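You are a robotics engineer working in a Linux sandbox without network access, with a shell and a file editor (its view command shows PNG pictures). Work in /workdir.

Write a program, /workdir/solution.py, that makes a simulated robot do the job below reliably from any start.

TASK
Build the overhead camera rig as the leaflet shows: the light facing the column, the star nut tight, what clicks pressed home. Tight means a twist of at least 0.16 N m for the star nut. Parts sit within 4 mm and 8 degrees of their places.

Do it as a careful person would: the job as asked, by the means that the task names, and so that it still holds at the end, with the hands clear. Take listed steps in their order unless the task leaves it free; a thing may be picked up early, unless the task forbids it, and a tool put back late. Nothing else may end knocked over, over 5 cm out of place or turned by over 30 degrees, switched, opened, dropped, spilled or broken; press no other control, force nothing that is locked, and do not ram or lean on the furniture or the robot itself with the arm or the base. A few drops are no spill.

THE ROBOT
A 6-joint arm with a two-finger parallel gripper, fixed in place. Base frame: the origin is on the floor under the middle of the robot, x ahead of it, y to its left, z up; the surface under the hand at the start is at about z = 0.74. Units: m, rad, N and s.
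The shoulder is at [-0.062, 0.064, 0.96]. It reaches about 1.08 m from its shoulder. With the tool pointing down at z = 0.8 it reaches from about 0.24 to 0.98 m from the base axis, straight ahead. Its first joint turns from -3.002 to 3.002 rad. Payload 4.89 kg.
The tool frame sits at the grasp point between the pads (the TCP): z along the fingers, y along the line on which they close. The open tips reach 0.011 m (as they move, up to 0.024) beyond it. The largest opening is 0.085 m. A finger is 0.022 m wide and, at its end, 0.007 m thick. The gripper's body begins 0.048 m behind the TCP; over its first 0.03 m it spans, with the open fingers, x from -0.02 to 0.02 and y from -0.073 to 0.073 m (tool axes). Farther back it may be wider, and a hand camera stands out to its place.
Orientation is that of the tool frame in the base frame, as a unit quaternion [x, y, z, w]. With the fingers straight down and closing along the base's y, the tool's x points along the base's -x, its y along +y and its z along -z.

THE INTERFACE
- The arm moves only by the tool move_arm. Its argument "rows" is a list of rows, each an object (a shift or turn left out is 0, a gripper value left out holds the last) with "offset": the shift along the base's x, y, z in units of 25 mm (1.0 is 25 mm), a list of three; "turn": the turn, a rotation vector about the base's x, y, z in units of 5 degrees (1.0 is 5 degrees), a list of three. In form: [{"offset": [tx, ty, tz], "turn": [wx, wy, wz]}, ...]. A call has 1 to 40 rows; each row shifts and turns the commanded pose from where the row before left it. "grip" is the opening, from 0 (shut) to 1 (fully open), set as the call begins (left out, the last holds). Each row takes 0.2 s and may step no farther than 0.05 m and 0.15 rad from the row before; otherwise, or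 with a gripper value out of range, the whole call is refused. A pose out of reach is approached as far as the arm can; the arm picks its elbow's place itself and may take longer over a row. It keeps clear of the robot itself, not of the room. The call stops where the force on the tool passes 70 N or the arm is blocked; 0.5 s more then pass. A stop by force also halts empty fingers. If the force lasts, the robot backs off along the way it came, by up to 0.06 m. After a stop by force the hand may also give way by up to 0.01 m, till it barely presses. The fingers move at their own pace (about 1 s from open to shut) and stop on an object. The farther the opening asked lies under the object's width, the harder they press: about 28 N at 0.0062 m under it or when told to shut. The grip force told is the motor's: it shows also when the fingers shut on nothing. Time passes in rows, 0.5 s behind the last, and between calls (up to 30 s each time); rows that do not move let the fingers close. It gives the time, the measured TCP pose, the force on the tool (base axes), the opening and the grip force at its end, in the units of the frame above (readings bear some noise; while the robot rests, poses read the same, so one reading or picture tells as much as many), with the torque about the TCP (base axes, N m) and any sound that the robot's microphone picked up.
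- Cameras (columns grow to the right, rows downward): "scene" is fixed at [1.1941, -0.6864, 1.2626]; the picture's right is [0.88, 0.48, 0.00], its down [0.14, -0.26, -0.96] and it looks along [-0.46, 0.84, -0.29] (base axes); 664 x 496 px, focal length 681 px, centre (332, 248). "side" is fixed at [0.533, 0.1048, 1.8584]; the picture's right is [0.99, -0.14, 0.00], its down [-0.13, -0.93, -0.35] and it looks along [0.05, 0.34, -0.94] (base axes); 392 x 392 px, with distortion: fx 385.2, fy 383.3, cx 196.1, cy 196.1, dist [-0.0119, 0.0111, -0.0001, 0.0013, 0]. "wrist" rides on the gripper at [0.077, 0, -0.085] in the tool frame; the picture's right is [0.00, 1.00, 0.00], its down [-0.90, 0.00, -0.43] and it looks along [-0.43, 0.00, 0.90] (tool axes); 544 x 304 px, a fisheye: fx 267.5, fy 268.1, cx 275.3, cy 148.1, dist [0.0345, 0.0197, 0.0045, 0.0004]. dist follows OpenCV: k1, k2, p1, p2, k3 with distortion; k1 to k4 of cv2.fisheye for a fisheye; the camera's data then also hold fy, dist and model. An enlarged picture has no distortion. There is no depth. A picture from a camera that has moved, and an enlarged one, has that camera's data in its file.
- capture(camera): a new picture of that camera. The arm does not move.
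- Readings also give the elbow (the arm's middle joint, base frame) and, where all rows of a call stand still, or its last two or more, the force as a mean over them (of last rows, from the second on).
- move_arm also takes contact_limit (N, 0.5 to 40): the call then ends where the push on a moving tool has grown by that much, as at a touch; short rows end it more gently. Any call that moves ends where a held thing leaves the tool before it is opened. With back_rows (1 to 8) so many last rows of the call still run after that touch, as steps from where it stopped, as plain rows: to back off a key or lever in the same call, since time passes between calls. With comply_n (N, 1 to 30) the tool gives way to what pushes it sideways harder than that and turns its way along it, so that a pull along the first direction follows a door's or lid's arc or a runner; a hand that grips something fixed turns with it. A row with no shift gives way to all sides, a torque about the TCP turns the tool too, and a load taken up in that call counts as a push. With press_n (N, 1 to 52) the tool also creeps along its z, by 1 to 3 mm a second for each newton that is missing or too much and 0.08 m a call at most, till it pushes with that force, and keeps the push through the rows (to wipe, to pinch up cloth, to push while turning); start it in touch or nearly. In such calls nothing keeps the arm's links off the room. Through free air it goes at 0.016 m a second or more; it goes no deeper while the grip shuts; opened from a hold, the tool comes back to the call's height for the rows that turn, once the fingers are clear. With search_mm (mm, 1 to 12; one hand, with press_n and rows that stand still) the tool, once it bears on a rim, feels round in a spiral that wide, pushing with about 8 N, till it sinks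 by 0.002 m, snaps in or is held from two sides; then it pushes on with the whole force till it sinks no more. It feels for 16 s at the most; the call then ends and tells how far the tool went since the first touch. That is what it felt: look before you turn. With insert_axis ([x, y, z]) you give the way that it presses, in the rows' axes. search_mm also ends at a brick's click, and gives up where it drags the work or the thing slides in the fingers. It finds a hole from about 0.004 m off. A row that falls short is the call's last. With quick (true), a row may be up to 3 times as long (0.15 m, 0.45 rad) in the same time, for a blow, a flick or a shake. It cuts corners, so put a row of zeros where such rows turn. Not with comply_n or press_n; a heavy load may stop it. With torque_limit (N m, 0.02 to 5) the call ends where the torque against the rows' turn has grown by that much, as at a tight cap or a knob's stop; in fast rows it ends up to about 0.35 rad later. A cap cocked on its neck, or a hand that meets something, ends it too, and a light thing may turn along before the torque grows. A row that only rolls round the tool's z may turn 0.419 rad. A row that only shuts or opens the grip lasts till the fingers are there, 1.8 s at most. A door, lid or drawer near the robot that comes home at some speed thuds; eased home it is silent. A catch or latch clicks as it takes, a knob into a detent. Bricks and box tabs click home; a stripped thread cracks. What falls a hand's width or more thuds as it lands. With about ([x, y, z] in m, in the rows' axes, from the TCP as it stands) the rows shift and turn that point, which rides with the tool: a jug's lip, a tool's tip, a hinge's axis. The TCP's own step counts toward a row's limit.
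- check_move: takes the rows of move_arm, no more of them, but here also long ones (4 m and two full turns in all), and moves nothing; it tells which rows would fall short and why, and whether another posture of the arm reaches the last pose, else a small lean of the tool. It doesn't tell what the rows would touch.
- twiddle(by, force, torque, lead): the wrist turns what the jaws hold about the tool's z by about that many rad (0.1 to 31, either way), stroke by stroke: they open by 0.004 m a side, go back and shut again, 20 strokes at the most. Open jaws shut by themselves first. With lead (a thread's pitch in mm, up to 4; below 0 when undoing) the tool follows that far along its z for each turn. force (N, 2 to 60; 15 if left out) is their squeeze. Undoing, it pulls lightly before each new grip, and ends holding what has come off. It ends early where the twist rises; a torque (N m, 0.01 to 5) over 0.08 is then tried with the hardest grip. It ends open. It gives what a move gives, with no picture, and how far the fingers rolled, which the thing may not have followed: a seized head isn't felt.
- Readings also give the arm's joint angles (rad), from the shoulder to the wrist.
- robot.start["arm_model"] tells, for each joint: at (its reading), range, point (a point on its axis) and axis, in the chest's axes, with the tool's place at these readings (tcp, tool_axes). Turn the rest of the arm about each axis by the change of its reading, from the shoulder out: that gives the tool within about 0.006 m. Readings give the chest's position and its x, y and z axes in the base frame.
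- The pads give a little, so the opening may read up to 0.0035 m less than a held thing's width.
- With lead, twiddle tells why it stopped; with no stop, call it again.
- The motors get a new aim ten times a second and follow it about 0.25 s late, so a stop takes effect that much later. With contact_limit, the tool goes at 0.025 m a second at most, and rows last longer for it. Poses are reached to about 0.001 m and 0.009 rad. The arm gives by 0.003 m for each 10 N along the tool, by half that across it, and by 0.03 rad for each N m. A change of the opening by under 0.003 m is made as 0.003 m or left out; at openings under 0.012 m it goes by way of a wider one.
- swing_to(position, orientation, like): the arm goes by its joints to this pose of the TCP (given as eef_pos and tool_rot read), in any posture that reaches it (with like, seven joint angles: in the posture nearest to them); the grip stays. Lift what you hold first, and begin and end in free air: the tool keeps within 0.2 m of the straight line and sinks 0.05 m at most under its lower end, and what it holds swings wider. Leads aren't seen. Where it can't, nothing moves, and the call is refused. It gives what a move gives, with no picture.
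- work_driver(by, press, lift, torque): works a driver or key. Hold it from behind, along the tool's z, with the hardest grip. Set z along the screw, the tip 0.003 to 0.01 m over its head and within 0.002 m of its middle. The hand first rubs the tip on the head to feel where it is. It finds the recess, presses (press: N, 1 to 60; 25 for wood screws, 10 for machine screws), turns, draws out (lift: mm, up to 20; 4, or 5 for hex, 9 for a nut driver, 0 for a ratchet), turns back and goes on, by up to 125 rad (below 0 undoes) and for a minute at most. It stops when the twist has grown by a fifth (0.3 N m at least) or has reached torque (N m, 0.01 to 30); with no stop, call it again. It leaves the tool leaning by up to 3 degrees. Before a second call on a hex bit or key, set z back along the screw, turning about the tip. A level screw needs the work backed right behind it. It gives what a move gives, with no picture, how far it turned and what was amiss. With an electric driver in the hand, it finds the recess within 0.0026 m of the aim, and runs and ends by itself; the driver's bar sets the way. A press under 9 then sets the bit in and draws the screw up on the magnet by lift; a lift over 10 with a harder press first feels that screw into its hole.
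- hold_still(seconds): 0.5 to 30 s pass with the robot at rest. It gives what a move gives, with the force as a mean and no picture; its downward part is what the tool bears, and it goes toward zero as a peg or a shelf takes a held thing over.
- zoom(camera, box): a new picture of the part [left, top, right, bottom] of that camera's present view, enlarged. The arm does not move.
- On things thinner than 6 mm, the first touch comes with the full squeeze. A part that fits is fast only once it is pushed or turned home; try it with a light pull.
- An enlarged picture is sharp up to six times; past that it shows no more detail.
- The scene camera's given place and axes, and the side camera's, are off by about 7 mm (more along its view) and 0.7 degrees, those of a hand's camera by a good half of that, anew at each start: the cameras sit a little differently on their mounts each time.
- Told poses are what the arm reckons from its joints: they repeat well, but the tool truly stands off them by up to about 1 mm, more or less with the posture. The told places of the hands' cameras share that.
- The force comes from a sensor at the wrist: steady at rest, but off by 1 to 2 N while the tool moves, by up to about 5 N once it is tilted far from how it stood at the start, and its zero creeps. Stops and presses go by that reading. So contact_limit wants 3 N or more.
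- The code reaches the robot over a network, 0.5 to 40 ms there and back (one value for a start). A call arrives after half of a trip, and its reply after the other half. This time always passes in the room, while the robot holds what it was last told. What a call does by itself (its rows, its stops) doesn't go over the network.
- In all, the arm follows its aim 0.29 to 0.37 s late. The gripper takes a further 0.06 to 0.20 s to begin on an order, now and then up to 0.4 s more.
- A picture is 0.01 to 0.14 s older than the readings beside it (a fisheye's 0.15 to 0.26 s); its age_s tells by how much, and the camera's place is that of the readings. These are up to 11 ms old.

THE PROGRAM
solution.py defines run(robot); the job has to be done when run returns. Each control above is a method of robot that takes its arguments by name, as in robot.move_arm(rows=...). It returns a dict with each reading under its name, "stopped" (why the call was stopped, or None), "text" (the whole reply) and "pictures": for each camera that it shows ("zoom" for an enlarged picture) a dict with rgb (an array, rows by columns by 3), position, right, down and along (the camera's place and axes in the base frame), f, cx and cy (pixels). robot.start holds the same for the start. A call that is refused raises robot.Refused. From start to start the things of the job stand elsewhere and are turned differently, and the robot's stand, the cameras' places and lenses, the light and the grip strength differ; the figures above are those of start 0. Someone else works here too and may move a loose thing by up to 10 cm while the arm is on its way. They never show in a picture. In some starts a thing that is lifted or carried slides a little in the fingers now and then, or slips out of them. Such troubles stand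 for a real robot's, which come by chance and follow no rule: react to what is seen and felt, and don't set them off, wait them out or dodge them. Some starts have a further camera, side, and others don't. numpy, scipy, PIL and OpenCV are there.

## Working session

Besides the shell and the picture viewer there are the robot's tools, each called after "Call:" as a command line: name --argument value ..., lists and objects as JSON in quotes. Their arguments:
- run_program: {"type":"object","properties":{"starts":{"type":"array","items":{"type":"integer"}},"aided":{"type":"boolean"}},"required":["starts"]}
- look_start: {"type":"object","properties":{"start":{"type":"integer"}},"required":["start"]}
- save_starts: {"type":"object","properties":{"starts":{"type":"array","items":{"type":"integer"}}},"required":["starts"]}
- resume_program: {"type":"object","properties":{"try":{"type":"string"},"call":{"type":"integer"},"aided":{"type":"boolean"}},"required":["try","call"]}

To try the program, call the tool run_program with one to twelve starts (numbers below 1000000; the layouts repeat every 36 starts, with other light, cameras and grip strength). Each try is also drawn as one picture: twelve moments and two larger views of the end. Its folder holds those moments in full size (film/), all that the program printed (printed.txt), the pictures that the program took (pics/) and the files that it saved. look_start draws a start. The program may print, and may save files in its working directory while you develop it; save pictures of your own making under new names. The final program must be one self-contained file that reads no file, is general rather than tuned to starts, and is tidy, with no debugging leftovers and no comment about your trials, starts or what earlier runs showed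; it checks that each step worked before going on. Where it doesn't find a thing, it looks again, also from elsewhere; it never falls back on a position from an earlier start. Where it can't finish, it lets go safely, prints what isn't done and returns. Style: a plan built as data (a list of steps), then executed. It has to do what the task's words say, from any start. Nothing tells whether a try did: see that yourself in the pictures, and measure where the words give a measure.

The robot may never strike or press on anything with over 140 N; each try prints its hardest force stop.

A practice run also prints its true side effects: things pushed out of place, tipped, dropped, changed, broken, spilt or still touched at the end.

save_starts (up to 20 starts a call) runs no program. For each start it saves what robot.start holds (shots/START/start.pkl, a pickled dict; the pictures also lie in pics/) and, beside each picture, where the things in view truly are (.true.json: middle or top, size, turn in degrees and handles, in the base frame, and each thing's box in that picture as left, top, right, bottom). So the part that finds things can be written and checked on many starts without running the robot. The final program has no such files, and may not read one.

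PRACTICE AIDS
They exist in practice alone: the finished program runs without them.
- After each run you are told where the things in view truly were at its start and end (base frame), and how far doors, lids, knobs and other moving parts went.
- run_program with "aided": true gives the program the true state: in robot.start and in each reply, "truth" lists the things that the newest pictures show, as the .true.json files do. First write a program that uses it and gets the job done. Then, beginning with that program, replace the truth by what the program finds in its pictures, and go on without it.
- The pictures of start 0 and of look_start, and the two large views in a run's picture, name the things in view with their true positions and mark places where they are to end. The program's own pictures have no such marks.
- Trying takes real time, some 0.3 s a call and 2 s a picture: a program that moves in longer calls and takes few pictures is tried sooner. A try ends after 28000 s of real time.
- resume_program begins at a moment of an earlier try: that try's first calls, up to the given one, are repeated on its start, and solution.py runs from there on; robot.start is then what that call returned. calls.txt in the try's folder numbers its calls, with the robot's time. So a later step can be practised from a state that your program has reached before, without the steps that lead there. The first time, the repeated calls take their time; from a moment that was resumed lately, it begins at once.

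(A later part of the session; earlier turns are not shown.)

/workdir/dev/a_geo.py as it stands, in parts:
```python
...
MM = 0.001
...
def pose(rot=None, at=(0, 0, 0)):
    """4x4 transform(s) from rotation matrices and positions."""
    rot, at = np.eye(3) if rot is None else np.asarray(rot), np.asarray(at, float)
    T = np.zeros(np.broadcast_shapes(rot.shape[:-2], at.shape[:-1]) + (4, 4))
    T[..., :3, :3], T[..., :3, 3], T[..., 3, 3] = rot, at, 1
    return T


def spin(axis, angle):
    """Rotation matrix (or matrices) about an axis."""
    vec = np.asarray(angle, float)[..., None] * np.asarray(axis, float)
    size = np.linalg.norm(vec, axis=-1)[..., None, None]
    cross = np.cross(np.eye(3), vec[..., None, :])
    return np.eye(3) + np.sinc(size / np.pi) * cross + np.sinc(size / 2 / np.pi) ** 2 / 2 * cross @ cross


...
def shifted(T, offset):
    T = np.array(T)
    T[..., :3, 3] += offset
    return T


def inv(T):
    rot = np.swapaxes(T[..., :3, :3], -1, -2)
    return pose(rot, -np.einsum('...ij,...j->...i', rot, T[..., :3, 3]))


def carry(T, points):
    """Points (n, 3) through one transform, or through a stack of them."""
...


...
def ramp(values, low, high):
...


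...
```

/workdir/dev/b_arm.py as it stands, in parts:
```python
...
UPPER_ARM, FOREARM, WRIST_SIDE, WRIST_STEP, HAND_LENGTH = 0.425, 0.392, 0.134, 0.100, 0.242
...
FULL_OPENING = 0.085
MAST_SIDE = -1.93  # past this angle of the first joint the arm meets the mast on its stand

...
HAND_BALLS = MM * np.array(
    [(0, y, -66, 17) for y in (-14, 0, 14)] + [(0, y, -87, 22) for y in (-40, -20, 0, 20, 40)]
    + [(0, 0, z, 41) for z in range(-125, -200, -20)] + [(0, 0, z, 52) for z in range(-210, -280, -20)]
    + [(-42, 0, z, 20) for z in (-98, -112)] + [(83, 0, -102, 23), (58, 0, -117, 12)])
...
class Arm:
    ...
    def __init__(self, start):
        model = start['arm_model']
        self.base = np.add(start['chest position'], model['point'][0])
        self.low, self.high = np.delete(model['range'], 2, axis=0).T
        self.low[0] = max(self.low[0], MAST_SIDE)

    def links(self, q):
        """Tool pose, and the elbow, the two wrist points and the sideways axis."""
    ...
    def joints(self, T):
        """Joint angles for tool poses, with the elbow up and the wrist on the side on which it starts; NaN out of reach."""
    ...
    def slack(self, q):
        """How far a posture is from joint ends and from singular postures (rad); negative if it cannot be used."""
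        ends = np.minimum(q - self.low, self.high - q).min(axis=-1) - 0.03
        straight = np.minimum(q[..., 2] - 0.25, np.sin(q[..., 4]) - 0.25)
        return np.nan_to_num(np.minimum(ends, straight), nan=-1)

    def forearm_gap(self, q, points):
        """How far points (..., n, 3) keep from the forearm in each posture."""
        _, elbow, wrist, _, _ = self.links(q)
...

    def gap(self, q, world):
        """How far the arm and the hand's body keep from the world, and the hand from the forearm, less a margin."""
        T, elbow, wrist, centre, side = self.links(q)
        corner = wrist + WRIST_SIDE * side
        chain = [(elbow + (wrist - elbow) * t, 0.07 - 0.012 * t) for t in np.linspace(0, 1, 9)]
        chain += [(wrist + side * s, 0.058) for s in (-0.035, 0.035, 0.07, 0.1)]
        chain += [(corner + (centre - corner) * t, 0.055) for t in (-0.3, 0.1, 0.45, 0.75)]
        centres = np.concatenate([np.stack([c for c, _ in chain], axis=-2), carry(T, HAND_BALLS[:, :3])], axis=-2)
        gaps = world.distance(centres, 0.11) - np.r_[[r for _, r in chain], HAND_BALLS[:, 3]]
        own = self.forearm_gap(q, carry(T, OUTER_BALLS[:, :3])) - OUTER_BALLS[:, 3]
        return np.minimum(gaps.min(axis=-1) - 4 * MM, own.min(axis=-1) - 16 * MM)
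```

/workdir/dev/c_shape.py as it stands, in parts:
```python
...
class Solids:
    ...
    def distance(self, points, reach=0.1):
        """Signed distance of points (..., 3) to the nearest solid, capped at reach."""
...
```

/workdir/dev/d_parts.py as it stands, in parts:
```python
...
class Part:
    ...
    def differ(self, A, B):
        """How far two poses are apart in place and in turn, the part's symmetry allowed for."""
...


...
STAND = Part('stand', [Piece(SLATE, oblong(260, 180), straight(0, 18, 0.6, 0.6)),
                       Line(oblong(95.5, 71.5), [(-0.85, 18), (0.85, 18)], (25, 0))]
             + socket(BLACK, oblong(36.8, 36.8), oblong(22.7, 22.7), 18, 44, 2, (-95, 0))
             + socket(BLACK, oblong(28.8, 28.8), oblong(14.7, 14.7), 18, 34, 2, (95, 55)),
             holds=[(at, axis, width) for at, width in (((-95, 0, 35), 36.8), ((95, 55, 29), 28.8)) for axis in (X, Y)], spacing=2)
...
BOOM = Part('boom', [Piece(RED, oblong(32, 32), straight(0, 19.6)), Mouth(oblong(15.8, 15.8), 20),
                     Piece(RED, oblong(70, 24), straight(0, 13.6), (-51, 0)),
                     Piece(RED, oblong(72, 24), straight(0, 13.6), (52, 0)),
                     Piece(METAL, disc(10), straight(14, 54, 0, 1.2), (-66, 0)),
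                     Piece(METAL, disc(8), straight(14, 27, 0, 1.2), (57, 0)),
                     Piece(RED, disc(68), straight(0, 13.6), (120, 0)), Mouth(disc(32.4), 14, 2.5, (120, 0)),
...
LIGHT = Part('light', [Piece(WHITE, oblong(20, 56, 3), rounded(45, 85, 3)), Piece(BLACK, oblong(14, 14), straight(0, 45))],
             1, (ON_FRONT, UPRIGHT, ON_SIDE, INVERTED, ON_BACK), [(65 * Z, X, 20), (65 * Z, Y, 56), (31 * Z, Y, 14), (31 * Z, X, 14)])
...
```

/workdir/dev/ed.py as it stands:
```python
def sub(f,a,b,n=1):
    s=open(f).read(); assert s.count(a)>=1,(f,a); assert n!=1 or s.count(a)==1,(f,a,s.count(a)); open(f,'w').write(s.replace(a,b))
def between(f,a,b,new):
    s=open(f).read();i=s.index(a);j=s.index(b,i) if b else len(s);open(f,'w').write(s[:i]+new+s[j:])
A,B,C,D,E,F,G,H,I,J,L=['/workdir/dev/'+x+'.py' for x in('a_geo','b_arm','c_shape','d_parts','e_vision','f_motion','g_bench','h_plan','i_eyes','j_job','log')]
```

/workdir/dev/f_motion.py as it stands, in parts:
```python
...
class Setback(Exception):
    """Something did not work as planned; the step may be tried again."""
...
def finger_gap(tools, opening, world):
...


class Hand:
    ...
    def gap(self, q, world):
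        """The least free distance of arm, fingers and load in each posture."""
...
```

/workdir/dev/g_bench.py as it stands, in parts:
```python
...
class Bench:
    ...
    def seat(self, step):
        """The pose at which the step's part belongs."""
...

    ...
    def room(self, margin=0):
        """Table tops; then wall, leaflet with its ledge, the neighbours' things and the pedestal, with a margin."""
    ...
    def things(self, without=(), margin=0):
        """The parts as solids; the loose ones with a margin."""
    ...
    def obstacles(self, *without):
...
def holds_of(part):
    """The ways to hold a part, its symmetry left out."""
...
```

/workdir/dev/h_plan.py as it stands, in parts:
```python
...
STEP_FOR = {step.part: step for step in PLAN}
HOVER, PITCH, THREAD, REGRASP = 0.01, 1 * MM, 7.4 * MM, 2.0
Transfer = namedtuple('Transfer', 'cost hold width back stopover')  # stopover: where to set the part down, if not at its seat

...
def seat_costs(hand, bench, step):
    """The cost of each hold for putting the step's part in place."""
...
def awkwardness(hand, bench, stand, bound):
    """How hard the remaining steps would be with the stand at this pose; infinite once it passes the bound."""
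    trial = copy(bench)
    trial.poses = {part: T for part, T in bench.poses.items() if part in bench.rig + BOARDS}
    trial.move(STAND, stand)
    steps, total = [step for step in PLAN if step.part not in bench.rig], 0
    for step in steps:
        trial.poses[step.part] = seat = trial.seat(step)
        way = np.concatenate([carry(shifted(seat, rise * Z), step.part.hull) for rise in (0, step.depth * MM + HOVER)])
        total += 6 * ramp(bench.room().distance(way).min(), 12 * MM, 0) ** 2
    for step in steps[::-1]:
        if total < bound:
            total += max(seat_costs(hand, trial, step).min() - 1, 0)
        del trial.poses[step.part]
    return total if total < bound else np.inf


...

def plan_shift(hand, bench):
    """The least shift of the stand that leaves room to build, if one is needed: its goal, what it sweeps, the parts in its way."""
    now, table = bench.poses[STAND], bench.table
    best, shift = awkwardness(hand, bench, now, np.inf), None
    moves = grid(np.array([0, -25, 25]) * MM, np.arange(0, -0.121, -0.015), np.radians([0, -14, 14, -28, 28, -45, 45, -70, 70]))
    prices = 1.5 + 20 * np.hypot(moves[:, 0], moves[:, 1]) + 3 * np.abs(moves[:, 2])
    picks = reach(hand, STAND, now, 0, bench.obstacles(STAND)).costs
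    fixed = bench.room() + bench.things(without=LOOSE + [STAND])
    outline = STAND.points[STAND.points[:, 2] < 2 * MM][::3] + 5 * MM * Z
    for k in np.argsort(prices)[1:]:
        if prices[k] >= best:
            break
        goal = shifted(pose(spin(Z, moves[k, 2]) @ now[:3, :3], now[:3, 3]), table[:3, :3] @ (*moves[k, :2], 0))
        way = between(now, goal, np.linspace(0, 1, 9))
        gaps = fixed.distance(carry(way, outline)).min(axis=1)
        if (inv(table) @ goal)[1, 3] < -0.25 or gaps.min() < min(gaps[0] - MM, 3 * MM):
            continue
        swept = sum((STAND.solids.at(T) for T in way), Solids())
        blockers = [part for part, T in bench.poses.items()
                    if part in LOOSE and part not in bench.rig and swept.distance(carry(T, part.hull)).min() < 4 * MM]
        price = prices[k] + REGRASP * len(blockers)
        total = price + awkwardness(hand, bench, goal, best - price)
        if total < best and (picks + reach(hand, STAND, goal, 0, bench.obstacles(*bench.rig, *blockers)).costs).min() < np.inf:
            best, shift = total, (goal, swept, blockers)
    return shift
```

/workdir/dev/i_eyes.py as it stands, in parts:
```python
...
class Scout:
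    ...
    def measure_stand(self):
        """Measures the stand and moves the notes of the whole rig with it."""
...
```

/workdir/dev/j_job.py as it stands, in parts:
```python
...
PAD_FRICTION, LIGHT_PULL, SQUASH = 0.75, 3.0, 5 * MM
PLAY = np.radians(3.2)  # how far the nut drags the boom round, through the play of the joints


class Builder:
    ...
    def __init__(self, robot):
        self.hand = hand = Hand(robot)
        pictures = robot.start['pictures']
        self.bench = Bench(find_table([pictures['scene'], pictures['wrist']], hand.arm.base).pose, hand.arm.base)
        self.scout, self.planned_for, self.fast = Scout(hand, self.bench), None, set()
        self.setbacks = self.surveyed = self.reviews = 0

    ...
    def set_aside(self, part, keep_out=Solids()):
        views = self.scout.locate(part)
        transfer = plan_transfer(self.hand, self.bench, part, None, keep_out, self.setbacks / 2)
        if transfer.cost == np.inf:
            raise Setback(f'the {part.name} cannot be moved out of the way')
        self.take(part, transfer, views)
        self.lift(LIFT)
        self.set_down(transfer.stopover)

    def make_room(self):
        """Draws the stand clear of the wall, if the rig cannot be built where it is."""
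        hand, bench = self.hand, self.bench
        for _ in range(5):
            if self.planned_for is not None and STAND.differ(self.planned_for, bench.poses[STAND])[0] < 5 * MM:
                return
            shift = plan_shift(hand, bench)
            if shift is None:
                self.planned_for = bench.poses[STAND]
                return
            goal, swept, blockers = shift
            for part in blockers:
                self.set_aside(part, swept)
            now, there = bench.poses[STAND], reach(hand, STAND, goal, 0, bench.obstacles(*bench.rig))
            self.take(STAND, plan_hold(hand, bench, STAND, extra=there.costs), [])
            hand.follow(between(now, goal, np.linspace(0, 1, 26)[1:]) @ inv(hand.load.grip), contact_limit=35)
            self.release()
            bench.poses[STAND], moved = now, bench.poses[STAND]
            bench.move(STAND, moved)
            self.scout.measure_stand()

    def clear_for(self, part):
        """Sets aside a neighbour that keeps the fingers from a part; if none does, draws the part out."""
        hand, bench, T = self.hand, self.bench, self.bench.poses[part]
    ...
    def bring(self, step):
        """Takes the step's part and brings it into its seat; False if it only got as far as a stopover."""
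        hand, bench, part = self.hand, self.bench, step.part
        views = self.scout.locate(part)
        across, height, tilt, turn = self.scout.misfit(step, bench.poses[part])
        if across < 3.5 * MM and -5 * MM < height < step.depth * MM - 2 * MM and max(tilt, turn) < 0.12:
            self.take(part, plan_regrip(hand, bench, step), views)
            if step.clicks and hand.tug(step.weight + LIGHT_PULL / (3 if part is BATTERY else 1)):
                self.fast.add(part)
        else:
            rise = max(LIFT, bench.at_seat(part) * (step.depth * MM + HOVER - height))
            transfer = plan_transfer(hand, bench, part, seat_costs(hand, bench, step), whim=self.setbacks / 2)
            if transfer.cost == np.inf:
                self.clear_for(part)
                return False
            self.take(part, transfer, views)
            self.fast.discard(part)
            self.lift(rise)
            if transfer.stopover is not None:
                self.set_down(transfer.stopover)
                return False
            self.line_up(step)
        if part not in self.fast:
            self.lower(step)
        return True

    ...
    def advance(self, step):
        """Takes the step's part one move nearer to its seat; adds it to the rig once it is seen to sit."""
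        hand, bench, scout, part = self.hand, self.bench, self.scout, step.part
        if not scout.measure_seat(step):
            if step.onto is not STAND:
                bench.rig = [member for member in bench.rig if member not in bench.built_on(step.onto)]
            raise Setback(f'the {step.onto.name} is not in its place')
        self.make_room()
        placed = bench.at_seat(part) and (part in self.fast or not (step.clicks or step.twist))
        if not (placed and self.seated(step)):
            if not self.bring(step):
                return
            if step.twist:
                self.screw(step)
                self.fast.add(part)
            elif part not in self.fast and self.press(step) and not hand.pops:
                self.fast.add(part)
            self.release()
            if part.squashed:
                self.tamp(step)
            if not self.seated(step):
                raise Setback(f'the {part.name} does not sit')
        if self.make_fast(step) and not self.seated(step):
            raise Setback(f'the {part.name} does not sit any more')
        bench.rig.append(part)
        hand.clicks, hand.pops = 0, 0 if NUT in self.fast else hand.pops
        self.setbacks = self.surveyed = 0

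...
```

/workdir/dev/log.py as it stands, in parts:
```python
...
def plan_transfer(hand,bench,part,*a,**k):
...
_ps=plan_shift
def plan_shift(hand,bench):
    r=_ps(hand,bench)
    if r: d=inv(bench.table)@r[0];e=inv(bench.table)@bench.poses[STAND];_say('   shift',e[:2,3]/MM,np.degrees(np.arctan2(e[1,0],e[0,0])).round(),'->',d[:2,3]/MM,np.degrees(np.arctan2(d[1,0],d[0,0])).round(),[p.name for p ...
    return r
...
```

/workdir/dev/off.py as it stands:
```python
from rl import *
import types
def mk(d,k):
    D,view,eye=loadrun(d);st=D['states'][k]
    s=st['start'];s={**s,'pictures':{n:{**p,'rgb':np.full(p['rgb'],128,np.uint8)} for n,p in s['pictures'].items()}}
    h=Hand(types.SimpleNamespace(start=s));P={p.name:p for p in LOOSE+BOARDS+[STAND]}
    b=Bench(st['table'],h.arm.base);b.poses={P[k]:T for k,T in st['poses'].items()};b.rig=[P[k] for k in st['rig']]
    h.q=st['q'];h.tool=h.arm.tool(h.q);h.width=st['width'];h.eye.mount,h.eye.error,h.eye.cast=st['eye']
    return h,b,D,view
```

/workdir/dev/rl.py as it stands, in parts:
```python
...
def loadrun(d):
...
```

View /tmp/m.png

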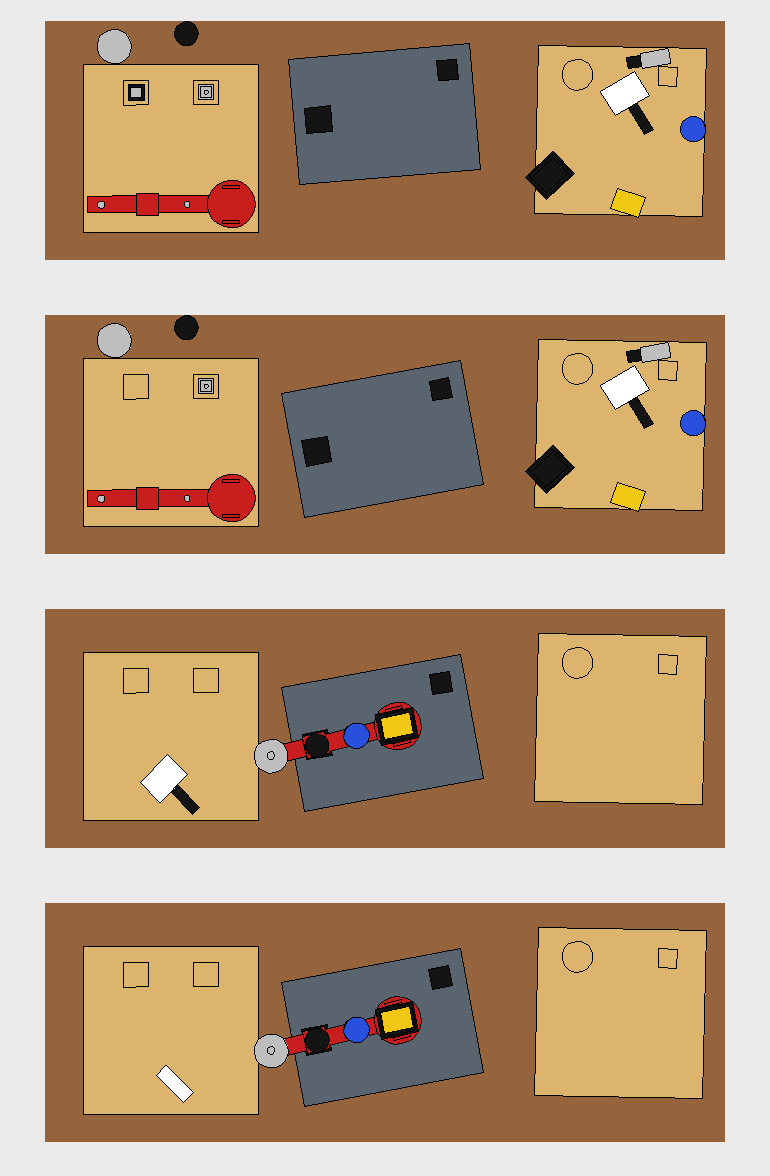

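```bash
cd /workdir; cat > dev/q.py <<'E'
from off import *
h,b,D,view=mk('runs/034_start12',17);H=holds_of(LIGHT);S=b.seat(STEP_FOR[LIGHT]);I=inv(b.table)
for i in range(len(H.costs)):
    z=H.poses[i][:3,2]
    if z[2]<-.6 and H.widths[i]>.015 and H.costs[i]<.35 and z[0]<=0.01:
        T=S@H.poses[i];q=h.arm.joints(T);Tb=shifted(T,-H.backs[i]*T[:3,2]);qb=h.arm.joints(Tb)
        f=lambda q,w:round(h.arm.gap(q,w)*1000)
        print(H.widths[i],z,H.poses[i][:3,0],q,'slack',round(h.arm.slack(q),2),'room',f(q,b.room(.004)),f(qb,b.room(.004)),'things',f(q,b.things([LIGHT])),f(qb,b.things([LIGHT])),'fing',(finger_gap(np.array([T,Tb]),H.widths[i]+.006,b.obstacles(LIGHT))*1000).round())
for k,s in enumerate(D['states'][:16]):
    if 'boom' in s['rig']: R=inv(s['poses']['stand'])@s['poses']['boom'];print(k,s['rig'][-1],np.degrees(np.arctan2(R[1,0],R[0,0])).round(1))
E
python3 dev/q.py; dev/ln.sh runs/034_start12 18 34;  dev/ln.sh runs/034_start12 415 484
```

```text
0.02 [ 0.  0. -1.] [-0.  1.  0.] [-1.37  0.54  1.7   2.24  1.57  2.37] slack 0.53 room -40 -36 things -1 2 fing [1. 4.]
0.02 [ 0.  0. -1.] [-0.  1.  0.] [-1.37  0.55  1.7   2.25  1.57  2.37] slack 0.53 room -41 -36 things -1 2 fing [5. 4.]
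0.02 [ 0.    0.26 -0.97] [-0.    0.97  0.26] [-1.45  0.49  1.89  2.55  1.38  2.3 ] slack 0.45 room -7 12 things -21 -18 fing [ -2. -20.]
0.02 [ 0.    0.26 -0.97] [-0.    0.97  0.26] [-1.45  0.5   1.89  2.56  1.38  2.3 ] slack 0.45 room -8 12 things -20 -18 fing [  2. -20.]
0.02 [ 0.    0.5  -0.87] [-0.    0.87  0.5 ] [-1.54  0.49  2.04  2.86  1.16  2.27] slack 0.36 room 30 36 things -20 -16 fing [ -3. -17.]
0.02 [ 0.    0.5  -0.87] [-0.    0.87  0.5 ] [-1.54  0.5   2.04  2.87  1.16  2.27] slack 0.36 room 27 36 things -16 -16 fing [  2. -17.]
0.02 [ 0.    0.71 -0.71] [-0.    0.71  0.71] [-1.63  0.57  2.15  3.19  0.92  2.27] slack 0.27 room 36 36 things -3 11 fing [ 7. -4.]
0.02 [ 0.    0.71 -0.71] [-0.    0.71  0.71] [-1.62  0.58  2.14  3.2   0.92  2.28] slack 0.28 room 36 36 things 0 11 fing [10. -4.]
0.02 [ 0.   -0.71 -0.71] [ 0.    0.71 -0.71] [-1.21  0.95  0.99  1.25  1.99  2.68] slack 0.34 room -145 -186 things 36 36 fing [-17. -38.]
0.02 [ 0.   -0.71 -0.71] [ 0.    0.71 -0.71] [-1.21  0.94  1.01  1.26  1.99  2.68] slack 0.34 room -141 -186 things 36 36 fing [-13. -38.]
0.02 [ 0.   -0.5  -0.87] [ 0.    0.87 -0.5 ] [-1.25  0.78  1.26  1.6   1.88  2.56] slack 0.47 room -87 -115 things 36 36 fing [-15. -30.]
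0.02 [ 0.   -0.5  -0.87] [ 0.    0.87 -0.5 ] [-1.25  0.78  1.27  1.62  1.88  2.56] slack 0.47 room -85 -115 things 36 36 fing [-12. -30.]
0.02 [ 0.   -0.26 -0.97] [ 0.    0.97 -0.26] [-1.3   0.64  1.49  1.93  1.74  2.45] slack 0.57 room -44 -52 things 22 36 fing [5. 5.]
0.02 [ 0.   -0.26 -0.97] [ 0.    0.97 -0.26] [-1.31  0.65  1.5   1.94  1.74  2.45] slack 0.57 room -45 -52 things 21 36 fing [6. 5.]
0.02 [ 0.  0. -1.] [ 0. -1.  0.] [-1.37  0.54  1.7   2.24  1.57 -0.77] slack 0.53 room 1 7 things -1 2 fing [1. 4.]
0.02 [ 0.  0. -1.] [ 0. -1.  0.] [-1.37  0.55  1.7   2.25  1.57 -0.77] slack 0.53 room -3 7 things -1 2 fing [5. 4.]
0.02 [ 0.    0.26 -0.97] [ 0.   -0.97 -0.26] [-1.45  0.49  1.89  2.55  1.38 -0.84] slack 0.45 room 28 36 things -21 -18 fing [ -2. -20.]
0.02 [ 0.    0.26 -0.97] [ 0.   -0.97 -0.26] [-1.45  0.5   1.89  2.56  1.38 -0.84] slack 0.45 room 25 36 things -20 -18 fing [  2. -20.]
0.02 [ 0.    0.5  -0.87] [ 0.   -0.87 -0.5 ] [-1.54  0.49  2.04  2.86  1.16 -0.88] slack 0.36 room 36 36 things -20 -16 fing [ -3. -17.]
0.02 [ 0.    0.5  -0.87] [ 0.   -0.87 -0.5 ] [-1.54  0.5   2.04  2.87  1.16 -0.87] slack 0.36 room 36 36 things -16 -16 fing [  2. -17.]
0.02 [ 0.    0.71 -0.71] [ 0.   -0.71 -0.71] [-1.63  0.57  2.15  3.19  0.92 -0.87] slack 0.27 room 36 36 things -3 11 fing [ 7. -4.]
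0.02 [ 0.    0.71 -0.71] [ 0.   -0.71 -0.71] [-1.62  0.58  2.14  3.2   0.92 -0.86] slack 0.28 room 36 36 things 0 11 fing [10. -4.]
0.02 [ 0.   -0.71 -0.71] [ 0.   -0.71  0.71] [-1.21  0.95  0.99  1.25  1.99 -0.46] slack 0.66 room -145 -186 things 26 24 fing [-17. -38.]
0.02 [ 0.   -0.71 -0.71] [ 0.   -0.71  0.71] [-1.21  0.94  1.01  1.26  1.99 -0.46] slack 0.66 room -141 -186 things 26 24 fing [-13. -38.]
0.02 [ 0.   -0.5  -0.87] [ 0.   -0.87  0.5 ] [-1.25  0.78  1.26  1.6   1.88 -0.58] slack 0.65 room -87 -115 things 21 36 fing [-15. -30.]
0.02 [ 0.   -0.5  -0.87] [ 0.   -0.87  0.5 ] [-1.25  0.78  1.27  1.62  1.88 -0.58] slack 0.65 room -85 -115 things 20 36 fing [-12. -30.]
0.02 [ 0.   -0.26 -0.97] [ 0.   -0.97  0.26] [-1.3   0.64  1.49  1.93  1.74 -0.69] slack 0.6 room -44 -52 things 19 28 fing [5. 5.]
0.02 [ 0.   -0.26 -0.97] [ 0.   -0.97  0.26] [-1.31  0.65  1.5   1.94  1.74 -0.69] slack 0.59 room -43 -52 things 16 28 fing [6. 5.]
0.056 [ 0.  0. -1.] [-1.  0.  0.] [-1.37  0.56  1.71  2.26  1.57  0.8 ] slack 0.53 room -9 5 things -10 4 fing [-15.  -8.]
0.056 [-0.26  0.   -0.97] [-0.97  0.    0.26] [-1.44  0.61  1.57  1.99  1.4   0.71] slack 0.46 room -14 -2 things -2 10 fing [-19. -13.]
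0.056 [-0.5   0.   -0.87] [-0.87  0.    0.5 ] [-1.5   0.71  1.41  1.69  1.26  0.6 ] slack 0.4 room -18 -10 things 11 36 fing [-20. -18.]
0.056 [-0.71  0.   -0.71] [-0.71  0.    0.71] [-1.54  0.83  1.24  1.38  1.14  0.48] slack 0.36 room -21 -17 things 36 36 fing [-17. -25.]
0.056 [ 0.  0. -1.] [ 1. -0.  0.] [-1.37  0.56  1.71  2.26  1.57 -2.35] slack 0.53 room -9 5 things -1 5 fing [-15.  -8.]
0.056 [-0.26  0.   -0.97] [ 0.97  0.   -0.26] [-1.44  0.61  1.57  1.99  1.4  -2.43] slack 0.46 room -14 -2 things 18 32 fing [-19. -13.]
0.056 [-0.5   0.   -0.87] [ 0.87  0.   -0.5 ] [-1.5   0.71  1.41  1.69  1.26 -2.54] slack 0.4 room -18 -10 things 36 36 fing [-20. -18.]
0.056 [-0.71  0.   -0.71] [ 0.71  0.   -0.71] [-1.54  0.83  1.24  1.38  1.14 -2.66] slack 0.36 room -21 -17 things 36 36 fing [-17. -25.]
5 boom -0.0
6 boom -1.5
7 boom -1.7
8 boom -1.8
9 star nut -1.7
10 counterweight 1.2
11 camera 1.4
12 battery 2.0
13 battery 2.1
14 microphone 2.4
15 windscreen 2.8
 100.7 shift [-0.85 -112.6] 5 -> [-0.85 -172.6] 5 []
 100.7 > take stand #45
 116.7 fit 7 stand [14] q=0.73 n=174 moved [-0.8 0.36 0.64] [0.1 0.33 0.06] at [350.88 -511.47 763.25] tilt 0.3
 116.7 fit 8 stand [14] q=0.73 n=174 moved [-0 -0 0.02] [0.01 0.03 -0.] at [350.88 -511.47 763.28] tilt 0.3
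 127.4 #54 {25,cl: 35} [374.7 -399.4 783.1] F [10.8 -9.1 -0.3] w 0.038 44 
 130.4 > measure_stand #56
 141 fit 9 stand [15,16] q=0.79 n=420 moved [5.55 -3.68 0.11] [0.04 0.06 3.24] at [322.22 -478.26 762.11] tilt 0.1
 141 fit 10 stand [15,16] q=0.79 n=420 moved [0.07 0.02 0.11] [0.04 0.06 0.] at [322.22 -478.26 762.11] tilt 0.1
 141 fit 11 stand [15,16] q=0.48 n=485 moved [0.04 0.03 -0.09] [0.01 0.04 0.01] at [338.19 -455.01 761.91] tilt 0.0
 141 > locate black column #63
 936.5 #489 {8,press_n: 1.0} [376.2 -401.3 969.3] F [8.1 -7.4 -0.2] w 0.0328 43.8 
 936.5 height 0.6 0 1
 945.3 #495 {8,press_n: 1.0} [375.7 -400.7 969.5] F [4 -4.2 2.] w 0.0328 43.6 
 945.3 > secure #495
 954.1 #501 {8,press_n: 1.0} [375.7 -400.9 969.6] F [2.8 -2.1 2.5] w 0.0328 43.8 
 967.4 fit 71 silver column [77,78] q=0.12 n=34 moved [-0 -0 0.] [-0 0 -0.] at [377.35 -400.14 903.04] tilt 0.4
 967.4 follow silver column False [0 0 0.]
 967.4 fit 72 star nut [77,78] q=0.76 n=395 moved [-2.45 0.72 1.27] [0.27 -0.48 7.14] at [375.21 -399.38 949.31] tilt 0.2
 967.4 fit 73 star nut [77,78] q=0.76 n=407 moved [-2.45 0.73 1.3] [0.24 -0.49 -12.75] at [375.22 -399.37 949.33] tilt 0.2
 967.4 fit 74 star nut [77,78] q=0.76 n=396 moved [-2.46 0.72 1.3] [0.33 -0.48 27.1] at [375.2 -399.38 949.34] tilt 0.2
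 967.4 sits True [2.5 1.25 0.53 0.]
 967.4 = state 9 call 510
 967.4 > advance counterweight #510
 977.5 fit 75 boom [79,80] q=0.68 n=292 moved [0 -0 0.] [-0 0 0.] at [357.34 -428.92 944.29] tilt 1.3
 977.5 follow boom True [0.81 -0.54 1.2]
 977.5 > locate counterweight #516
 990.4 fit 76 counterweight [81,82] q=0.70 n=342 moved [-1.01 -0.47 0.12] [-0.84 -0.07 0.3] at [692.64 -307.31 754.58] tilt 0.2
 990.4 fit 77 counterweight [81,82] q=0.68 n=341 moved [-0.29 0.05 0.32] [0.02 0.1 -0.04] at [692.29 -307.26 754.95] tilt 0.1
 990.4 transfer counterweight 1.63 w 0.0475 z [0.07 -0.25 -0.97] at [-0.75 2.81 25.86] stop None
 990.4 > take counterweight #522
 998.1 fit 78 counterweight [81,82,83] q=0.70 n=489 moved [0.07 0.79 -0.2] [-0 0.07 -0.] at [692.36 -306.47 754.75] tilt 0.1
 998.1 fit 79 counterweight [83] q=0.65 n=155 moved [-0.06 0.11 0.1] [0.03 -0.02 0.2] at [692.31 -306.36 754.85] tilt 0.1
1007 fit 80 counterweight [84] q=0.65 n=104 moved [-0 -0 0.] [0 -0 -0.] at [692.25 -306.17 779.69] tilt 0.1
1007 load 3.4 N moved [0.44 -0.13 -0.16] [-0.13 -0.04 0.05]
1007 > line_up counterweight #532
1017.3 fit 81 counterweight [85] q=0.78 n=104 moved [0 -0 0.] [0 0 -0.] at [410.81 -346.04 997.52] tilt 1.3
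1017.3 load 3.6 N moved [-0.13 0.21 -0.17] [0.03 0.15 0.01]
1017.3 fit 82 boom [85] q=0.64 n=103 moved [-0.01 -0.64 -0.03] [-0.16 0.24 -0.04] at [357.33 -429.56 944.26] tilt 1.0
1018.5 > lower counterweight #539
1020.8 #540 {11,cl: 4} [411.8 -341.7 996.7] F [-0.5 0.1 -3.2] w 0.0472 43.4 STOP9 
1022.3 #541 {6,cl: 5} [411.8 -341.6 996.6] F [-0.2 0.1 -2.9] w 0.0472 43.1 STOP5 
1027.6 #542 {4,press_n: 9.0,search_mm: 4} [413.9 -339 957.3] F [-0.3 -1.4 -2.] w 0.0472 42.7 stopped in row 4: it sank and bears again,or is held from two sides the tool went since the first touch: [0
1029.1 #543 {4,press_n: 1.0} [413.9 -339.1 957.8] F [-0.2 -0.8 -2.9] w 0.0472 43.6 
1029.1 height -0.8 0 0
1029.1 > press counterweight #543
1029.1 height -0 0 0
1042.1 fit 83 boom [86,87] q=0.43 n=176 moved [0 0 0.] [-0 0 -0.] at [358.28 -427.69 945.6] tilt 1.9
1042.1 follow boom True [0.95 1.86 1.34]
1042.1 fit 84 counterweight [86,87] q=0.80 n=361 moved [-0.79 0.45 2.25] [-0.04 -0.3 -3.21] at [412.47 -343.75 945.48] tilt 1.8
1042.1 sits True [0.87 2.25 0.21 0.]
1042.1 = state 10 call 552
1042.1 > advance camera #552
```

```bash
cd /workdir; n=$(grep -n "forearm leant" runs/034_start12/log.txt | cut -d: -f1); dev/ln.sh runs/034_start12 $((n-8)) $((n+6)); cat > dev/q.py <<'E'
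from off import *
D,view,eye=loadrun('runs/034_start12')
k=[i for i,s in enumerate(D['states']) if s['call']>1646][0]
h,b,D,view=mk('runs/034_start12',k);I=inv(b.table);q=h.q;T,elbow,wrist,centre,side=h.arm.links(q)
print(D['states'][k]['call'],q,h.arm.gap(q,b.room()),h.arm.gap(q,b.things()))
for n,p in dict(tcp=T[:3,3],base=h.arm.base,elbow=elbow,wrist=wrist,corner=wrist+WRIST_SIDE*side,centre=centre,cam=carry(T,np.array([[.083,0,-.1]]))[0]).items(): print('  ',n,carry(I,p[None])[0]*1000)
print((I@T)[:3,:3].T, h.arm.forearm_gap(q,carry(T,HAND_BALLS[:,:3]))-HAND_BALLS[:,3])
E
python3 dev/q.py; grep -h "out of reach" runs/034_start12/log.txt | sed 's/.*out of reach/oor/' | cut -c1-200
```

```text
bash: 1318
1319
1320: arithmetic syntax error in expression (error token is "1319
1320")
```

```bash
cd /workdir; dev/ln.sh runs/034_start12 1308 1326; cat > dev/q.py <<'E'
from off import *
D,view,eye=loadrun('runs/034_start12')
k=[i for i,s in enumerate(D['states']) if s['call']>1646][0]
h,b,D,view=mk('runs/034_start12',k);I=inv(b.table);q=h.q;T,elbow,wrist,centre,side=h.arm.links(q)
print(D['states'][k]['call'],q,h.arm.gap(q,b.room()),h.arm.gap(q,b.things()))
for n,p in dict(tcp=T[:3,3],base=h.arm.base,elbow=elbow,wrist=wrist,corner=wrist+WRIST_SIDE*side,centre=centre,cam=carry(T,np.array([[.083,0,-.1]]))[0]).items(): print('  ',n,carry(I,p[None])[0]*1000)
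print((I@T)[:3,:3].T, h.arm.forearm_gap(q,carry(T,HAND_BALLS[:,:3]))-HAND_BALLS[:,3])
E
python3 dev/q.py; grep -h "out of reach" runs/034_start12/log.txt | sed 's/.*out of reach/oor/' | cut -c1-200
```

```text
3494.9 > locate light #1633
3530.4 fit 242 light [274,275] q=0.84 n=420 moved [-0.47 1.25 -0.29] [0.47 -0.46 0.09] at [606.62 -285.85 766.59] tilt 99.1
3530.4 fit 243 light [274,275] q=0.81 n=420 moved [0.06 0.11 0.26] [0.1 -0.09 0.01] at [606.68 -285.75 766.85] tilt 99.2
3530.4 light vote -1.79
3530.4 transfer light inf w 0.02 z [0 0 -1.] at [0 0 86.87] stop None
3530.4 > clear_for light #1641
3530.4 > drag light #1641
3543.7 #1644 {15,cl: 4} [610.8 -283.4 800.] F [0 -0.6 0.1] w 0 35.5 STOP15 
3545.2 #1645 {4,press_n: 7.2} [611 -283.4 799.6] F [1.2 1 6.8] w 0 35 
3547.2 #1646 {10,press_n: 7.2} [598.2 -277 800.7] F [1.3 -0.5 1.7] w 0 34.9 stopped in row 8: the arm was blocked (forearm on something outside) the forearm leant on something,up to 79 N
3549.5 #1647 {8,press_n: 1.0} [599.9 -277.2 798.8] F [0.1 0.1 -0.6] w 0 35.6 the forearm leant on something,up to 33 N
3550.8 #1648 {3} [597.9 -276.9 819.8] F [0 -0.2 -0.7] w 0 35.2 the forearm leant on something,up to 33 N
3550.8 = state 43 call 1648
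3550.8 > advance light #1648
3578.4 fit 244 stand [276,277] q=0.50 n=305 moved [0 -0 0.] [0 0 -0.] at [321.6 -477.68 762.14] tilt 0.2
3578.4 follow stand True [-0 -0.12 -0.04]
1648 [-0.8   0.5   1.84  2.3   1.32  1.28] 0.03599999999999999 0.016595207370831474
   tcp [-340.65 -104.15   79.41]
   base [-157.14 -680.7   219.8 ]
   elbow [-153.31 -476.61  592.57]
   wrist [-148.06 -196.66  318.22]
   corner [-282.03 -194.15  318.22]
   centre [-280.16  -94.28  313.52]
   cam [-393.1  -121.38  197.06]
[[-0.93 -0.26  0.25]
 [-0.26  0.97  0.03]
 [-0.25 -0.04 -0.97]] [0.18 0.19 0.2  0.15 0.16 0.17 0.18 0.19 0.12 0.11 0.1  0.09 0.07 0.06 0.06 0.05 0.15 0.14 0.2  0.19]
oor, approached as far as the arm can: row 10 (row 10: the arm would meet the robot's body; short by 0.018 m and 0.07 rad)
oor, approached as far as the arm can: row 12 (row 12: the arm would meet the robot's body; short by 0.015 m and 0.0 rad)
oor, approached as far as the arm can: row 10 (row 10: the arm would meet the robot's body; short by 0.003 m and 0.017 rad)
oor, approached as far as the arm can: row 1 (row 1: the arm would meet the robot's body; short by 0.009 m and 0.017 rad)
oor, approached as far as the arm can: row 1 (row 1: the arm would meet the robot's body; short by 0.007 m and 0.0 rad)
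oor, approached as far as the arm can: row 15 (row 15: the arm would meet the robot's body; short by 0.004 m and 0.017 rad)
oor, approached as far as the arm can: row 1 (row 1: the arm would meet the robot's body; short by 0.006 m and 0.0 rad)
oor, approached as far as the arm can: row 2 (row 2: the arm would meet the robot's body; short by 0.008 m and 0.017 rad)
oor, approached as far as the arm can: row 13 (row 13: the arm would meet the robot's body; short by 0.019 m and 0.0 rad)
oor, approached as far as the arm can: row 13 (row 13: the arm would meet the robot's body; short by 0.006 m and 0.017 rad)
oor, approached as far as the arm can: row 13 (row 13: the arm would meet the robot's body; short by 0.005 m and 0.0 rad)
oor, approached as far as the arm can: row 12 (row 12: the arm would meet the robot's body; short by 0.004 m and 0.0 rad)
oor, approached as far as the arm can: row 12 (row 12: the arm would meet the robot's body; short by 0.003 m and 0.0 rad)
oor, approached as far as the arm can: row 6 (row 6: the arm would meet the robot's body; short by 0.005 m and 0.017 rad)
oor, approached as far as the arm can: row 12 (row 12: the arm would meet the robot's body; short by 0.014 m and 0.0 rad)
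oor, approached as far as the arm can: row 12 (row 12: the arm would meet the robot's body; short by 0.011 m and 0.017 rad)
oor, approached as far as the arm can: row 8 (row 8: the arm would meet the robot's body; short by 0.009 m and 0.0 rad)
oor, approached as far as the arm can: row 10 (row 10: the arm would meet the robot's body; short by 0.008 m and 0.0 rad)
oor, approached as far as the arm can: row 6 (row 6: the arm would meet the robot's body; short by 0.006 m and 0.0 rad)
oor, approached as far as the arm can: row 7 (row 7: the arm would meet the robot's body; short by 0.01 m and 0.017 rad)
oor, approached as far as the arm can: row 17 (row 17: the arm would meet the robot's body; short by 0.009 m and 0.035 rad)
oor, approached as far as the arm can: row 22 (row 22: the arm would meet the robot's body; short by 0.004 m and 0.035 rad)
oor, approached as far as the arm can: row 8 (row 8: the arm would meet the robot's body; short by 0.024 m and 0.052 rad)
oor, approached as far as the arm can: row 12 (row 12: the arm would meet the robot's body; short by 0.021 m and 0.017 rad)
oor, approached as far as the arm can: row 12 (row 12: the arm would meet the robot's body; short by 0.007 m and 0.017 rad)
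oor, approached as far as the arm can: row 15 (row 15: the arm would meet the robot's body; short by 0.006 m and 0.017 rad)
oor, approached as far as the arm can: row 10 (row 10: the arm would meet the robot's body; short by 0.004 m and 0.0 rad)
```

```bash
cd /workdir/dev && python3 - <<'E'
from ed import *
sub(B,"MAST_SIDE = -1.93  # past this angle of the first joint the arm meets the mast on its stand","MAST_SIDE = -1.82  # past this angle of the first joint the upright arm meets the mast on its stand")
sub(B,"""        self.low[0] = max(self.low[0], MAST_SIDE)
""","")
sub(B,"""        return np.nan_to_num(np.minimum(ends, straight), nan=-1)
""","""        body = np.minimum(q[..., 0] - MAST_SIDE + 0.08 * ramp(q[..., 1], 0.1, 0.4), 2.7 - q[..., 2])
        return np.nan_to_num(np.min([ends, straight, body], axis=0), nan=-1)
""")
sub(B,"How far a posture is from joint ends and from singular postures","How far a posture is from joint ends, singular postures and the robot's body")
sub(B,"(elbow + (wrist - elbow) * t, 0.07 - 0.012 * t) for t in np.linspace(0, 1, 9)]","(elbow + (wrist - elbow) * t, 0.078 - 0.01 * t) for t in np.linspace(0, 1, 9)]")
sub(B,"(wrist + side * s, 0.058) for s in (-0.035, 0.035, 0.07, 0.1)]","(wrist + side * s, 0.066) for s in (-0.035, 0.035, 0.07)] + [(wrist + side * 0.1, 0.06)]")
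sub(B,"world.distance(centres, 0.11)","world.distance(centres, 0.12)")
sub(J,"PLAY = np.radians(3.2)  # how far the nut drags the boom round, through the play of the joints\n","")
sub(H,"Transfer = namedtuple(","PLAY = np.radians(3.2)  # how far the boom can turn on the column\nTransfer = namedtuple(")
sub(H,"""    trial = copy(bench)
""","""    trial = copy(bench)
    trial.table, trial.last_seen = bench.table @ pose(None, -6 * MM * Y), {}
""")
sub(H,"""        trial.poses[step.part] = seat = trial.seat(step)
""","""        trial.poses[step.part] = seat = trial.seat(step) @ pose(spin(Z, PLAY * (step.part is BOOM)))
""")
sub(H,"def plan_shift(hand, bench):","def plan_shift(hand, bench, urge):")
sub(H,"awkwardness(hand, bench, now, np.inf), None","awkwardness(hand, bench, now, np.inf) + urge, None")
sub(H,"1.5 + 20 * np.hypot(","1.5 + 12 * np.hypot(")
between(J,"    def make_room(self):","            goal, swept, blockers = shift",'''    def make_room(self, urge=0):
        """Draws the stand clear of the wall, if the rig cannot well be built where it is."""
        hand, bench = self.hand, self.bench
        if not urge and self.planned_for is not None and STAND.differ(self.planned_for, bench.poses[STAND])[0] < 5 * MM:
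            return
        for attempt in range(4):
            shift = plan_shift(hand, bench, 0 if attempt else urge)
            if shift is None:
                break
''')
sub(J,"""            self.scout.measure_stand()

""","""            self.scout.measure_stand()
        self.planned_for = bench.poses[STAND]

""")
sub(J,"""            if transfer.cost == np.inf:
                self.clear_for(part)
                return False
""","""            if transfer.cost == np.inf:
                if self.detours > 1 and plan_transfer(hand, bench, part).cost < np.inf or final.min() == np.inf:
                    self.make_room(urge=3)
                else:
                    self.clear_for(part)
                return False
""")
sub(J,"""            transfer = plan_transfer(hand, bench, part, seat_costs(hand, bench, step), whim=self.setbacks / 2)
""","""            final = seat_costs(hand, bench, step)
            transfer = plan_transfer(hand, bench, part, final, whim=self.setbacks / 2)
""")
sub(J,"self.setbacks = self.surveyed = self.reviews = 0","self.setbacks = self.detours = self.surveyed = self.reviews = 0")
sub(J,"        self.setbacks = self.surveyed = 0","        self.setbacks = self.detours = self.surveyed = 0")
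sub(J,"""            if not self.bring(step):
                return
""","""            if not self.bring(step):
                self.detours += 1
                if self.detours > 5:
                    raise Setback(f'the {part.name} gets no nearer to its place')
                return
""")
sub(L,"""def plan_shift(hand,bench):
    r=_ps(hand,bench)""","""def plan_shift(hand,bench,u):
    r=_ps(hand,bench,u)""")
E
cd ..; cat dev/t5.py; dev/ln.sh runs/034_start12 193 240
```

```text
from lib import *
class H(Hand):
    def __init__(s): s.arm=Arm(pickle.load(open('shots/0/start.pkl','rb')));s.q=np.array([.7,.3,1.6,1.8,1.57,0]);s.rng=np.random.default_rng(0);s.barred=[];s.load=None;s.width=.085
PART={p.name:p for p in LOOSE+BOARDS+[STAND]}
def load(d):
    table,P=pickle.load(open(d+'/poses.pkl','rb'));bench=Bench(table,np.array([.06,0,.96]));bench.poses={PART[n]:T for n,T in P.items()};return bench
if __name__=='__main__':
  for d in sys.argv[1:]:
    bench=load(d);table=bench.table
    h=H();t=time.time();out=[d[14:]];r=plan_shift(h,bench)
    if r:
        g=inv(table)@r[0];e=inv(table)@bench.poses[STAND];out.append(f'shift {(g-e)[:2,3].round(3)/MM} {np.degrees(rotvec(g[:3,:3]@e[:3,:3].T)[2]):.0f} {[p.name for p in r[2]]}');bench.move(STAND,r[0])
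    for step in PLAN:
        o=step.part.name[:3]
        for k in range(4):
            tr=plan_transfer(h,bench,step.part,seat_costs(h,bench,step));o+=f' {tr.cost:.1f}'
            if tr.cost==np.inf:
                try: tool,sh=plan_drag(h,bench,step.part);o+=f' DRAG{(table[:3,:3].T@sh/MM)[:2].round()} lean{np.degrees(angle_between(tool[:3,2],-Z)):.0f}';bench.poses[step.part]=shifted(bench.poses[step.part],sh);continue
                except Setback: o+=' NODRAG'
            if tr.stopover is None: break
            bench.poses[step.part]=tr.stopover;o+='>'
        out.append(o);bench.poses[step.part]=bench.seat(step);bench.rig.append(step.part)
    print(' '.join(out),f'{time.time()-t:.0f}s',flush=True)
 468.4 > advance star nut #244
 479 fit 50 silver column [55,56] q=0.42 n=248 moved [0 0 -0.] [-0 0 -0.] at [376.03 -399.57 903.65] tilt 0.1
 479 follow silver column True [-0.48 0.64 -0.52]
 479 > locate star nut #251
 504 fit 51 star nut [57,58] q=0.79 n=385 moved [-0.39 -0.32 -0.42] [-0.02 0.23 -0.59] at [632.72 -393.22 749.81] tilt 0.7
 504 fit 52 star nut [57,58] q=0.75 n=387 moved [-0.24 -0.08 0.27] [-0.08 0.16 -0.02] at [632.54 -393.24 750.03] tilt 0.6
 504 transfer star nut inf w 0.033 z [0 0 -1.] at [0 0 35.06] stop None
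 504 > clear_for star nut #263
 504 > drag star nut #263
 504 ! Setback in drag there is no way to take the star nut
 504 ! Setback in clear_for there is no way to take the star nut
 504 ! Setback in advance there is no way to take the star nut
 504 = state 6 call 263
 504 > advance star nut #263
 524.8 fit 53 silver column [59,60] q=0.43 n=212 moved [0 0 -0.] [-0 0 -0.] at [376.65 -399.75 903.6] tilt 0.2
 524.8 follow silver column True [0.61 -0.18 -0.05]
 524.8 > locate star nut #272
 545.5 fit 54 star nut [61,62] q=0.79 n=385 moved [0.06 -0.09 -0.01] [-0.07 -0.11 0.04] at [632.6 -393.33 750.02] tilt 0.7
 545.5 fit 55 star nut [61,62] q=0.75 n=384 moved [-0.21 -0.01 0.25] [0.08 0.09 0.08] at [632.39 -393.37 750.26] tilt 0.6
 545.5 transfer star nut inf w 0.033 z [0 0 -1.] at [0 0 35.06] stop None
 545.5 > clear_for star nut #282
 545.5 > drag star nut #282
 557.9 #286 {15,cl: 4} [618.4 -378.4 780.1] F [-2.4 -1 1.9] w 0 35.2 STOP15 
 559.4 #287 {4,press_n: 6.4} [618.3 -378.4 780.1] F [-2.9 -0.1 7.7] w 0 34.5 
 562.3 #288 {11,press_n: 6.4} [638 -345 780.1] F [-3.7 -2.6 6.2] w 0 35.3 
 564.6 #289 {8,press_n: 1.0} [638 -344.2 780.3] F [-2.5 -1.1 0.7] w 0 35.3 
 565.9 = state 7 call 290
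 565.9 > advance star nut #290
 587 fit 56 silver column [63,64] q=0.42 n=209 moved [0 0 -0.] [-0 0 -0.] at [376.83 -399.77 903.52] tilt 0.1
 587 follow silver column True [0.18 -0.02 -0.08]
 587 > locate star nut #301
 605.7 fit 57 star nut [65,66] q=0.17 n=406 moved [0.48 2.96 -0.28] [13.4 4.58 3.44] at [644.87 -369.63 749.98] tilt 13.6
 605.7 fit 58 star nut [65,66] q=0.75 n=361 moved [-0.28 -0.08 0.32] [0.09 0.09 0.24] at [652.66 -359.58 750.45] tilt 0.7
 605.7 transfer star nut 8.6 w 0.034 z [-0.61 -0.35 -0.71] at [12.84 7.41 28.83] stop (array([-315.,-190.,8.]),array([-0.,0.,1.]))
 605.7 > take star nut #310
 616.6 fit 59 star nut [65,66,67] q=0.78 n=506 moved [-0.34 0.55 -0.52] [0.15 0.21 0.08] at [652.33 -359.04 749.93] tilt 0.4
```

```bash
cd /workdir; sed -i 's/plan_shift(h,bench)/plan_shift(h,bench,0)/' dev/t5.py; ls -d runs/01[01]_start*/poses.pkl | wc -l; ls runs/01[01]_start*/poses.pkl | xargs -n1 dirname | xargs -P2 -n5 python3 dev/t5.py 2>&1 | cut -c1-260
```

```text
12
1 shift [0. 0.] -14 [] bla 0.2 sil 0.2 boo 7.7> 1.4 sta 0.7 cou 0.5 cam inf DRAG[ 68. -18.] lean45 4.1> 1.3 bat 1.9 mic 2.8 win 0.5 lig 3.8 15s
17 shift [-25. -30.] 0 [] bla 0.2 sil 0.4 boo 1.5 sta 0.9 cou 1.4 cam 3.2 bat 2.3 mic 4.0 win 1.6 lig 13.5> 8.5> 2.6 17s
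18 shift [ -0. -75.] -0 [] bla 0.1 sil 0.2 boo 1.5 sta 0.9 cou 0.7 cam 3.5> 1.3 bat 1.8 mic 4.3 win 0.4 lig 2.9> 0.6 14s
13 bla 0.1 sil 0.2 boo 1.4 sta 4.2> 0.8 cou 0.4 cam 1.4 bat 2.2 mic 3.8 win 0.4 lig 10.9> 4.3> 1.0 17s
14 bla 0.2 sil 0.2 boo 2.0 sta 0.5 cou 2.3 cam 1.8 bat 2.2 mic 3.5 win 0.4 lig 8.1> 3.7 13s
2 shift [  0. -45.] -14 [] bla 0.2 sil 0.5 boo 1.3 sta 5.3> 0.9 cou 2.4 cam 0.4 bat 1.8 mic 4.8 win 2.2 lig 8.2> 3.3 20s
15 shift [  0. -45.] -14 ['microphone', 'camera'] bla 0.2 sil 0.5 boo 1.7 sta 0.8 cou 0.5 cam 4.7> 1.3 bat 1.8 mic inf DRAG[106.  29.] lean15 3.2 win 1.4 lig 2.5 17s
3 shift [ -0. -15.] -14 [] bla 0.1 sil 0.5 boo 1.3 sta 4.0> 0.8 cou 0.7 cam 3.8> 1.3 bat 2.1 mic 3.0 win 1.3 lig 3.3 13s
16 shift [0. 0.] -14 [] bla 0.1 sil 0.2 boo 1.5 sta 11.2> 4.2 cou 0.9 cam 0.4 bat 2.1 mic 8.6> 2.6 win 3.6 lig inf DRAG[-39. -10.] lean15 4.3 20s
48 shift [  0. -75.] 0 [] bla 0.3 sil 0.4 boo 1.8 sta inf NODRAG cou 1.5 cam 0.7 bat 3.2 mic 10.0> 3.1 win 1.0 lig 4.5 19s
5 shift [0. 0.] 14 [] bla 0.1 sil 0.2 boo 2.2 sta 5.8> 0.9 cou 0.9 cam 0.4 bat 1.8 mic 3.0 win 0.3 lig 11.3> 6.8> 1.2 18s
7 shift [  0. -60.] 0 [] bla 0.3 sil 0.2 boo 2.2 sta 6.9> 0.7 cou 1.6 cam 4.7> 1.3 bat 2.7 mic 3.4 win 0.2 lig 8.9> 4.6 22s
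```

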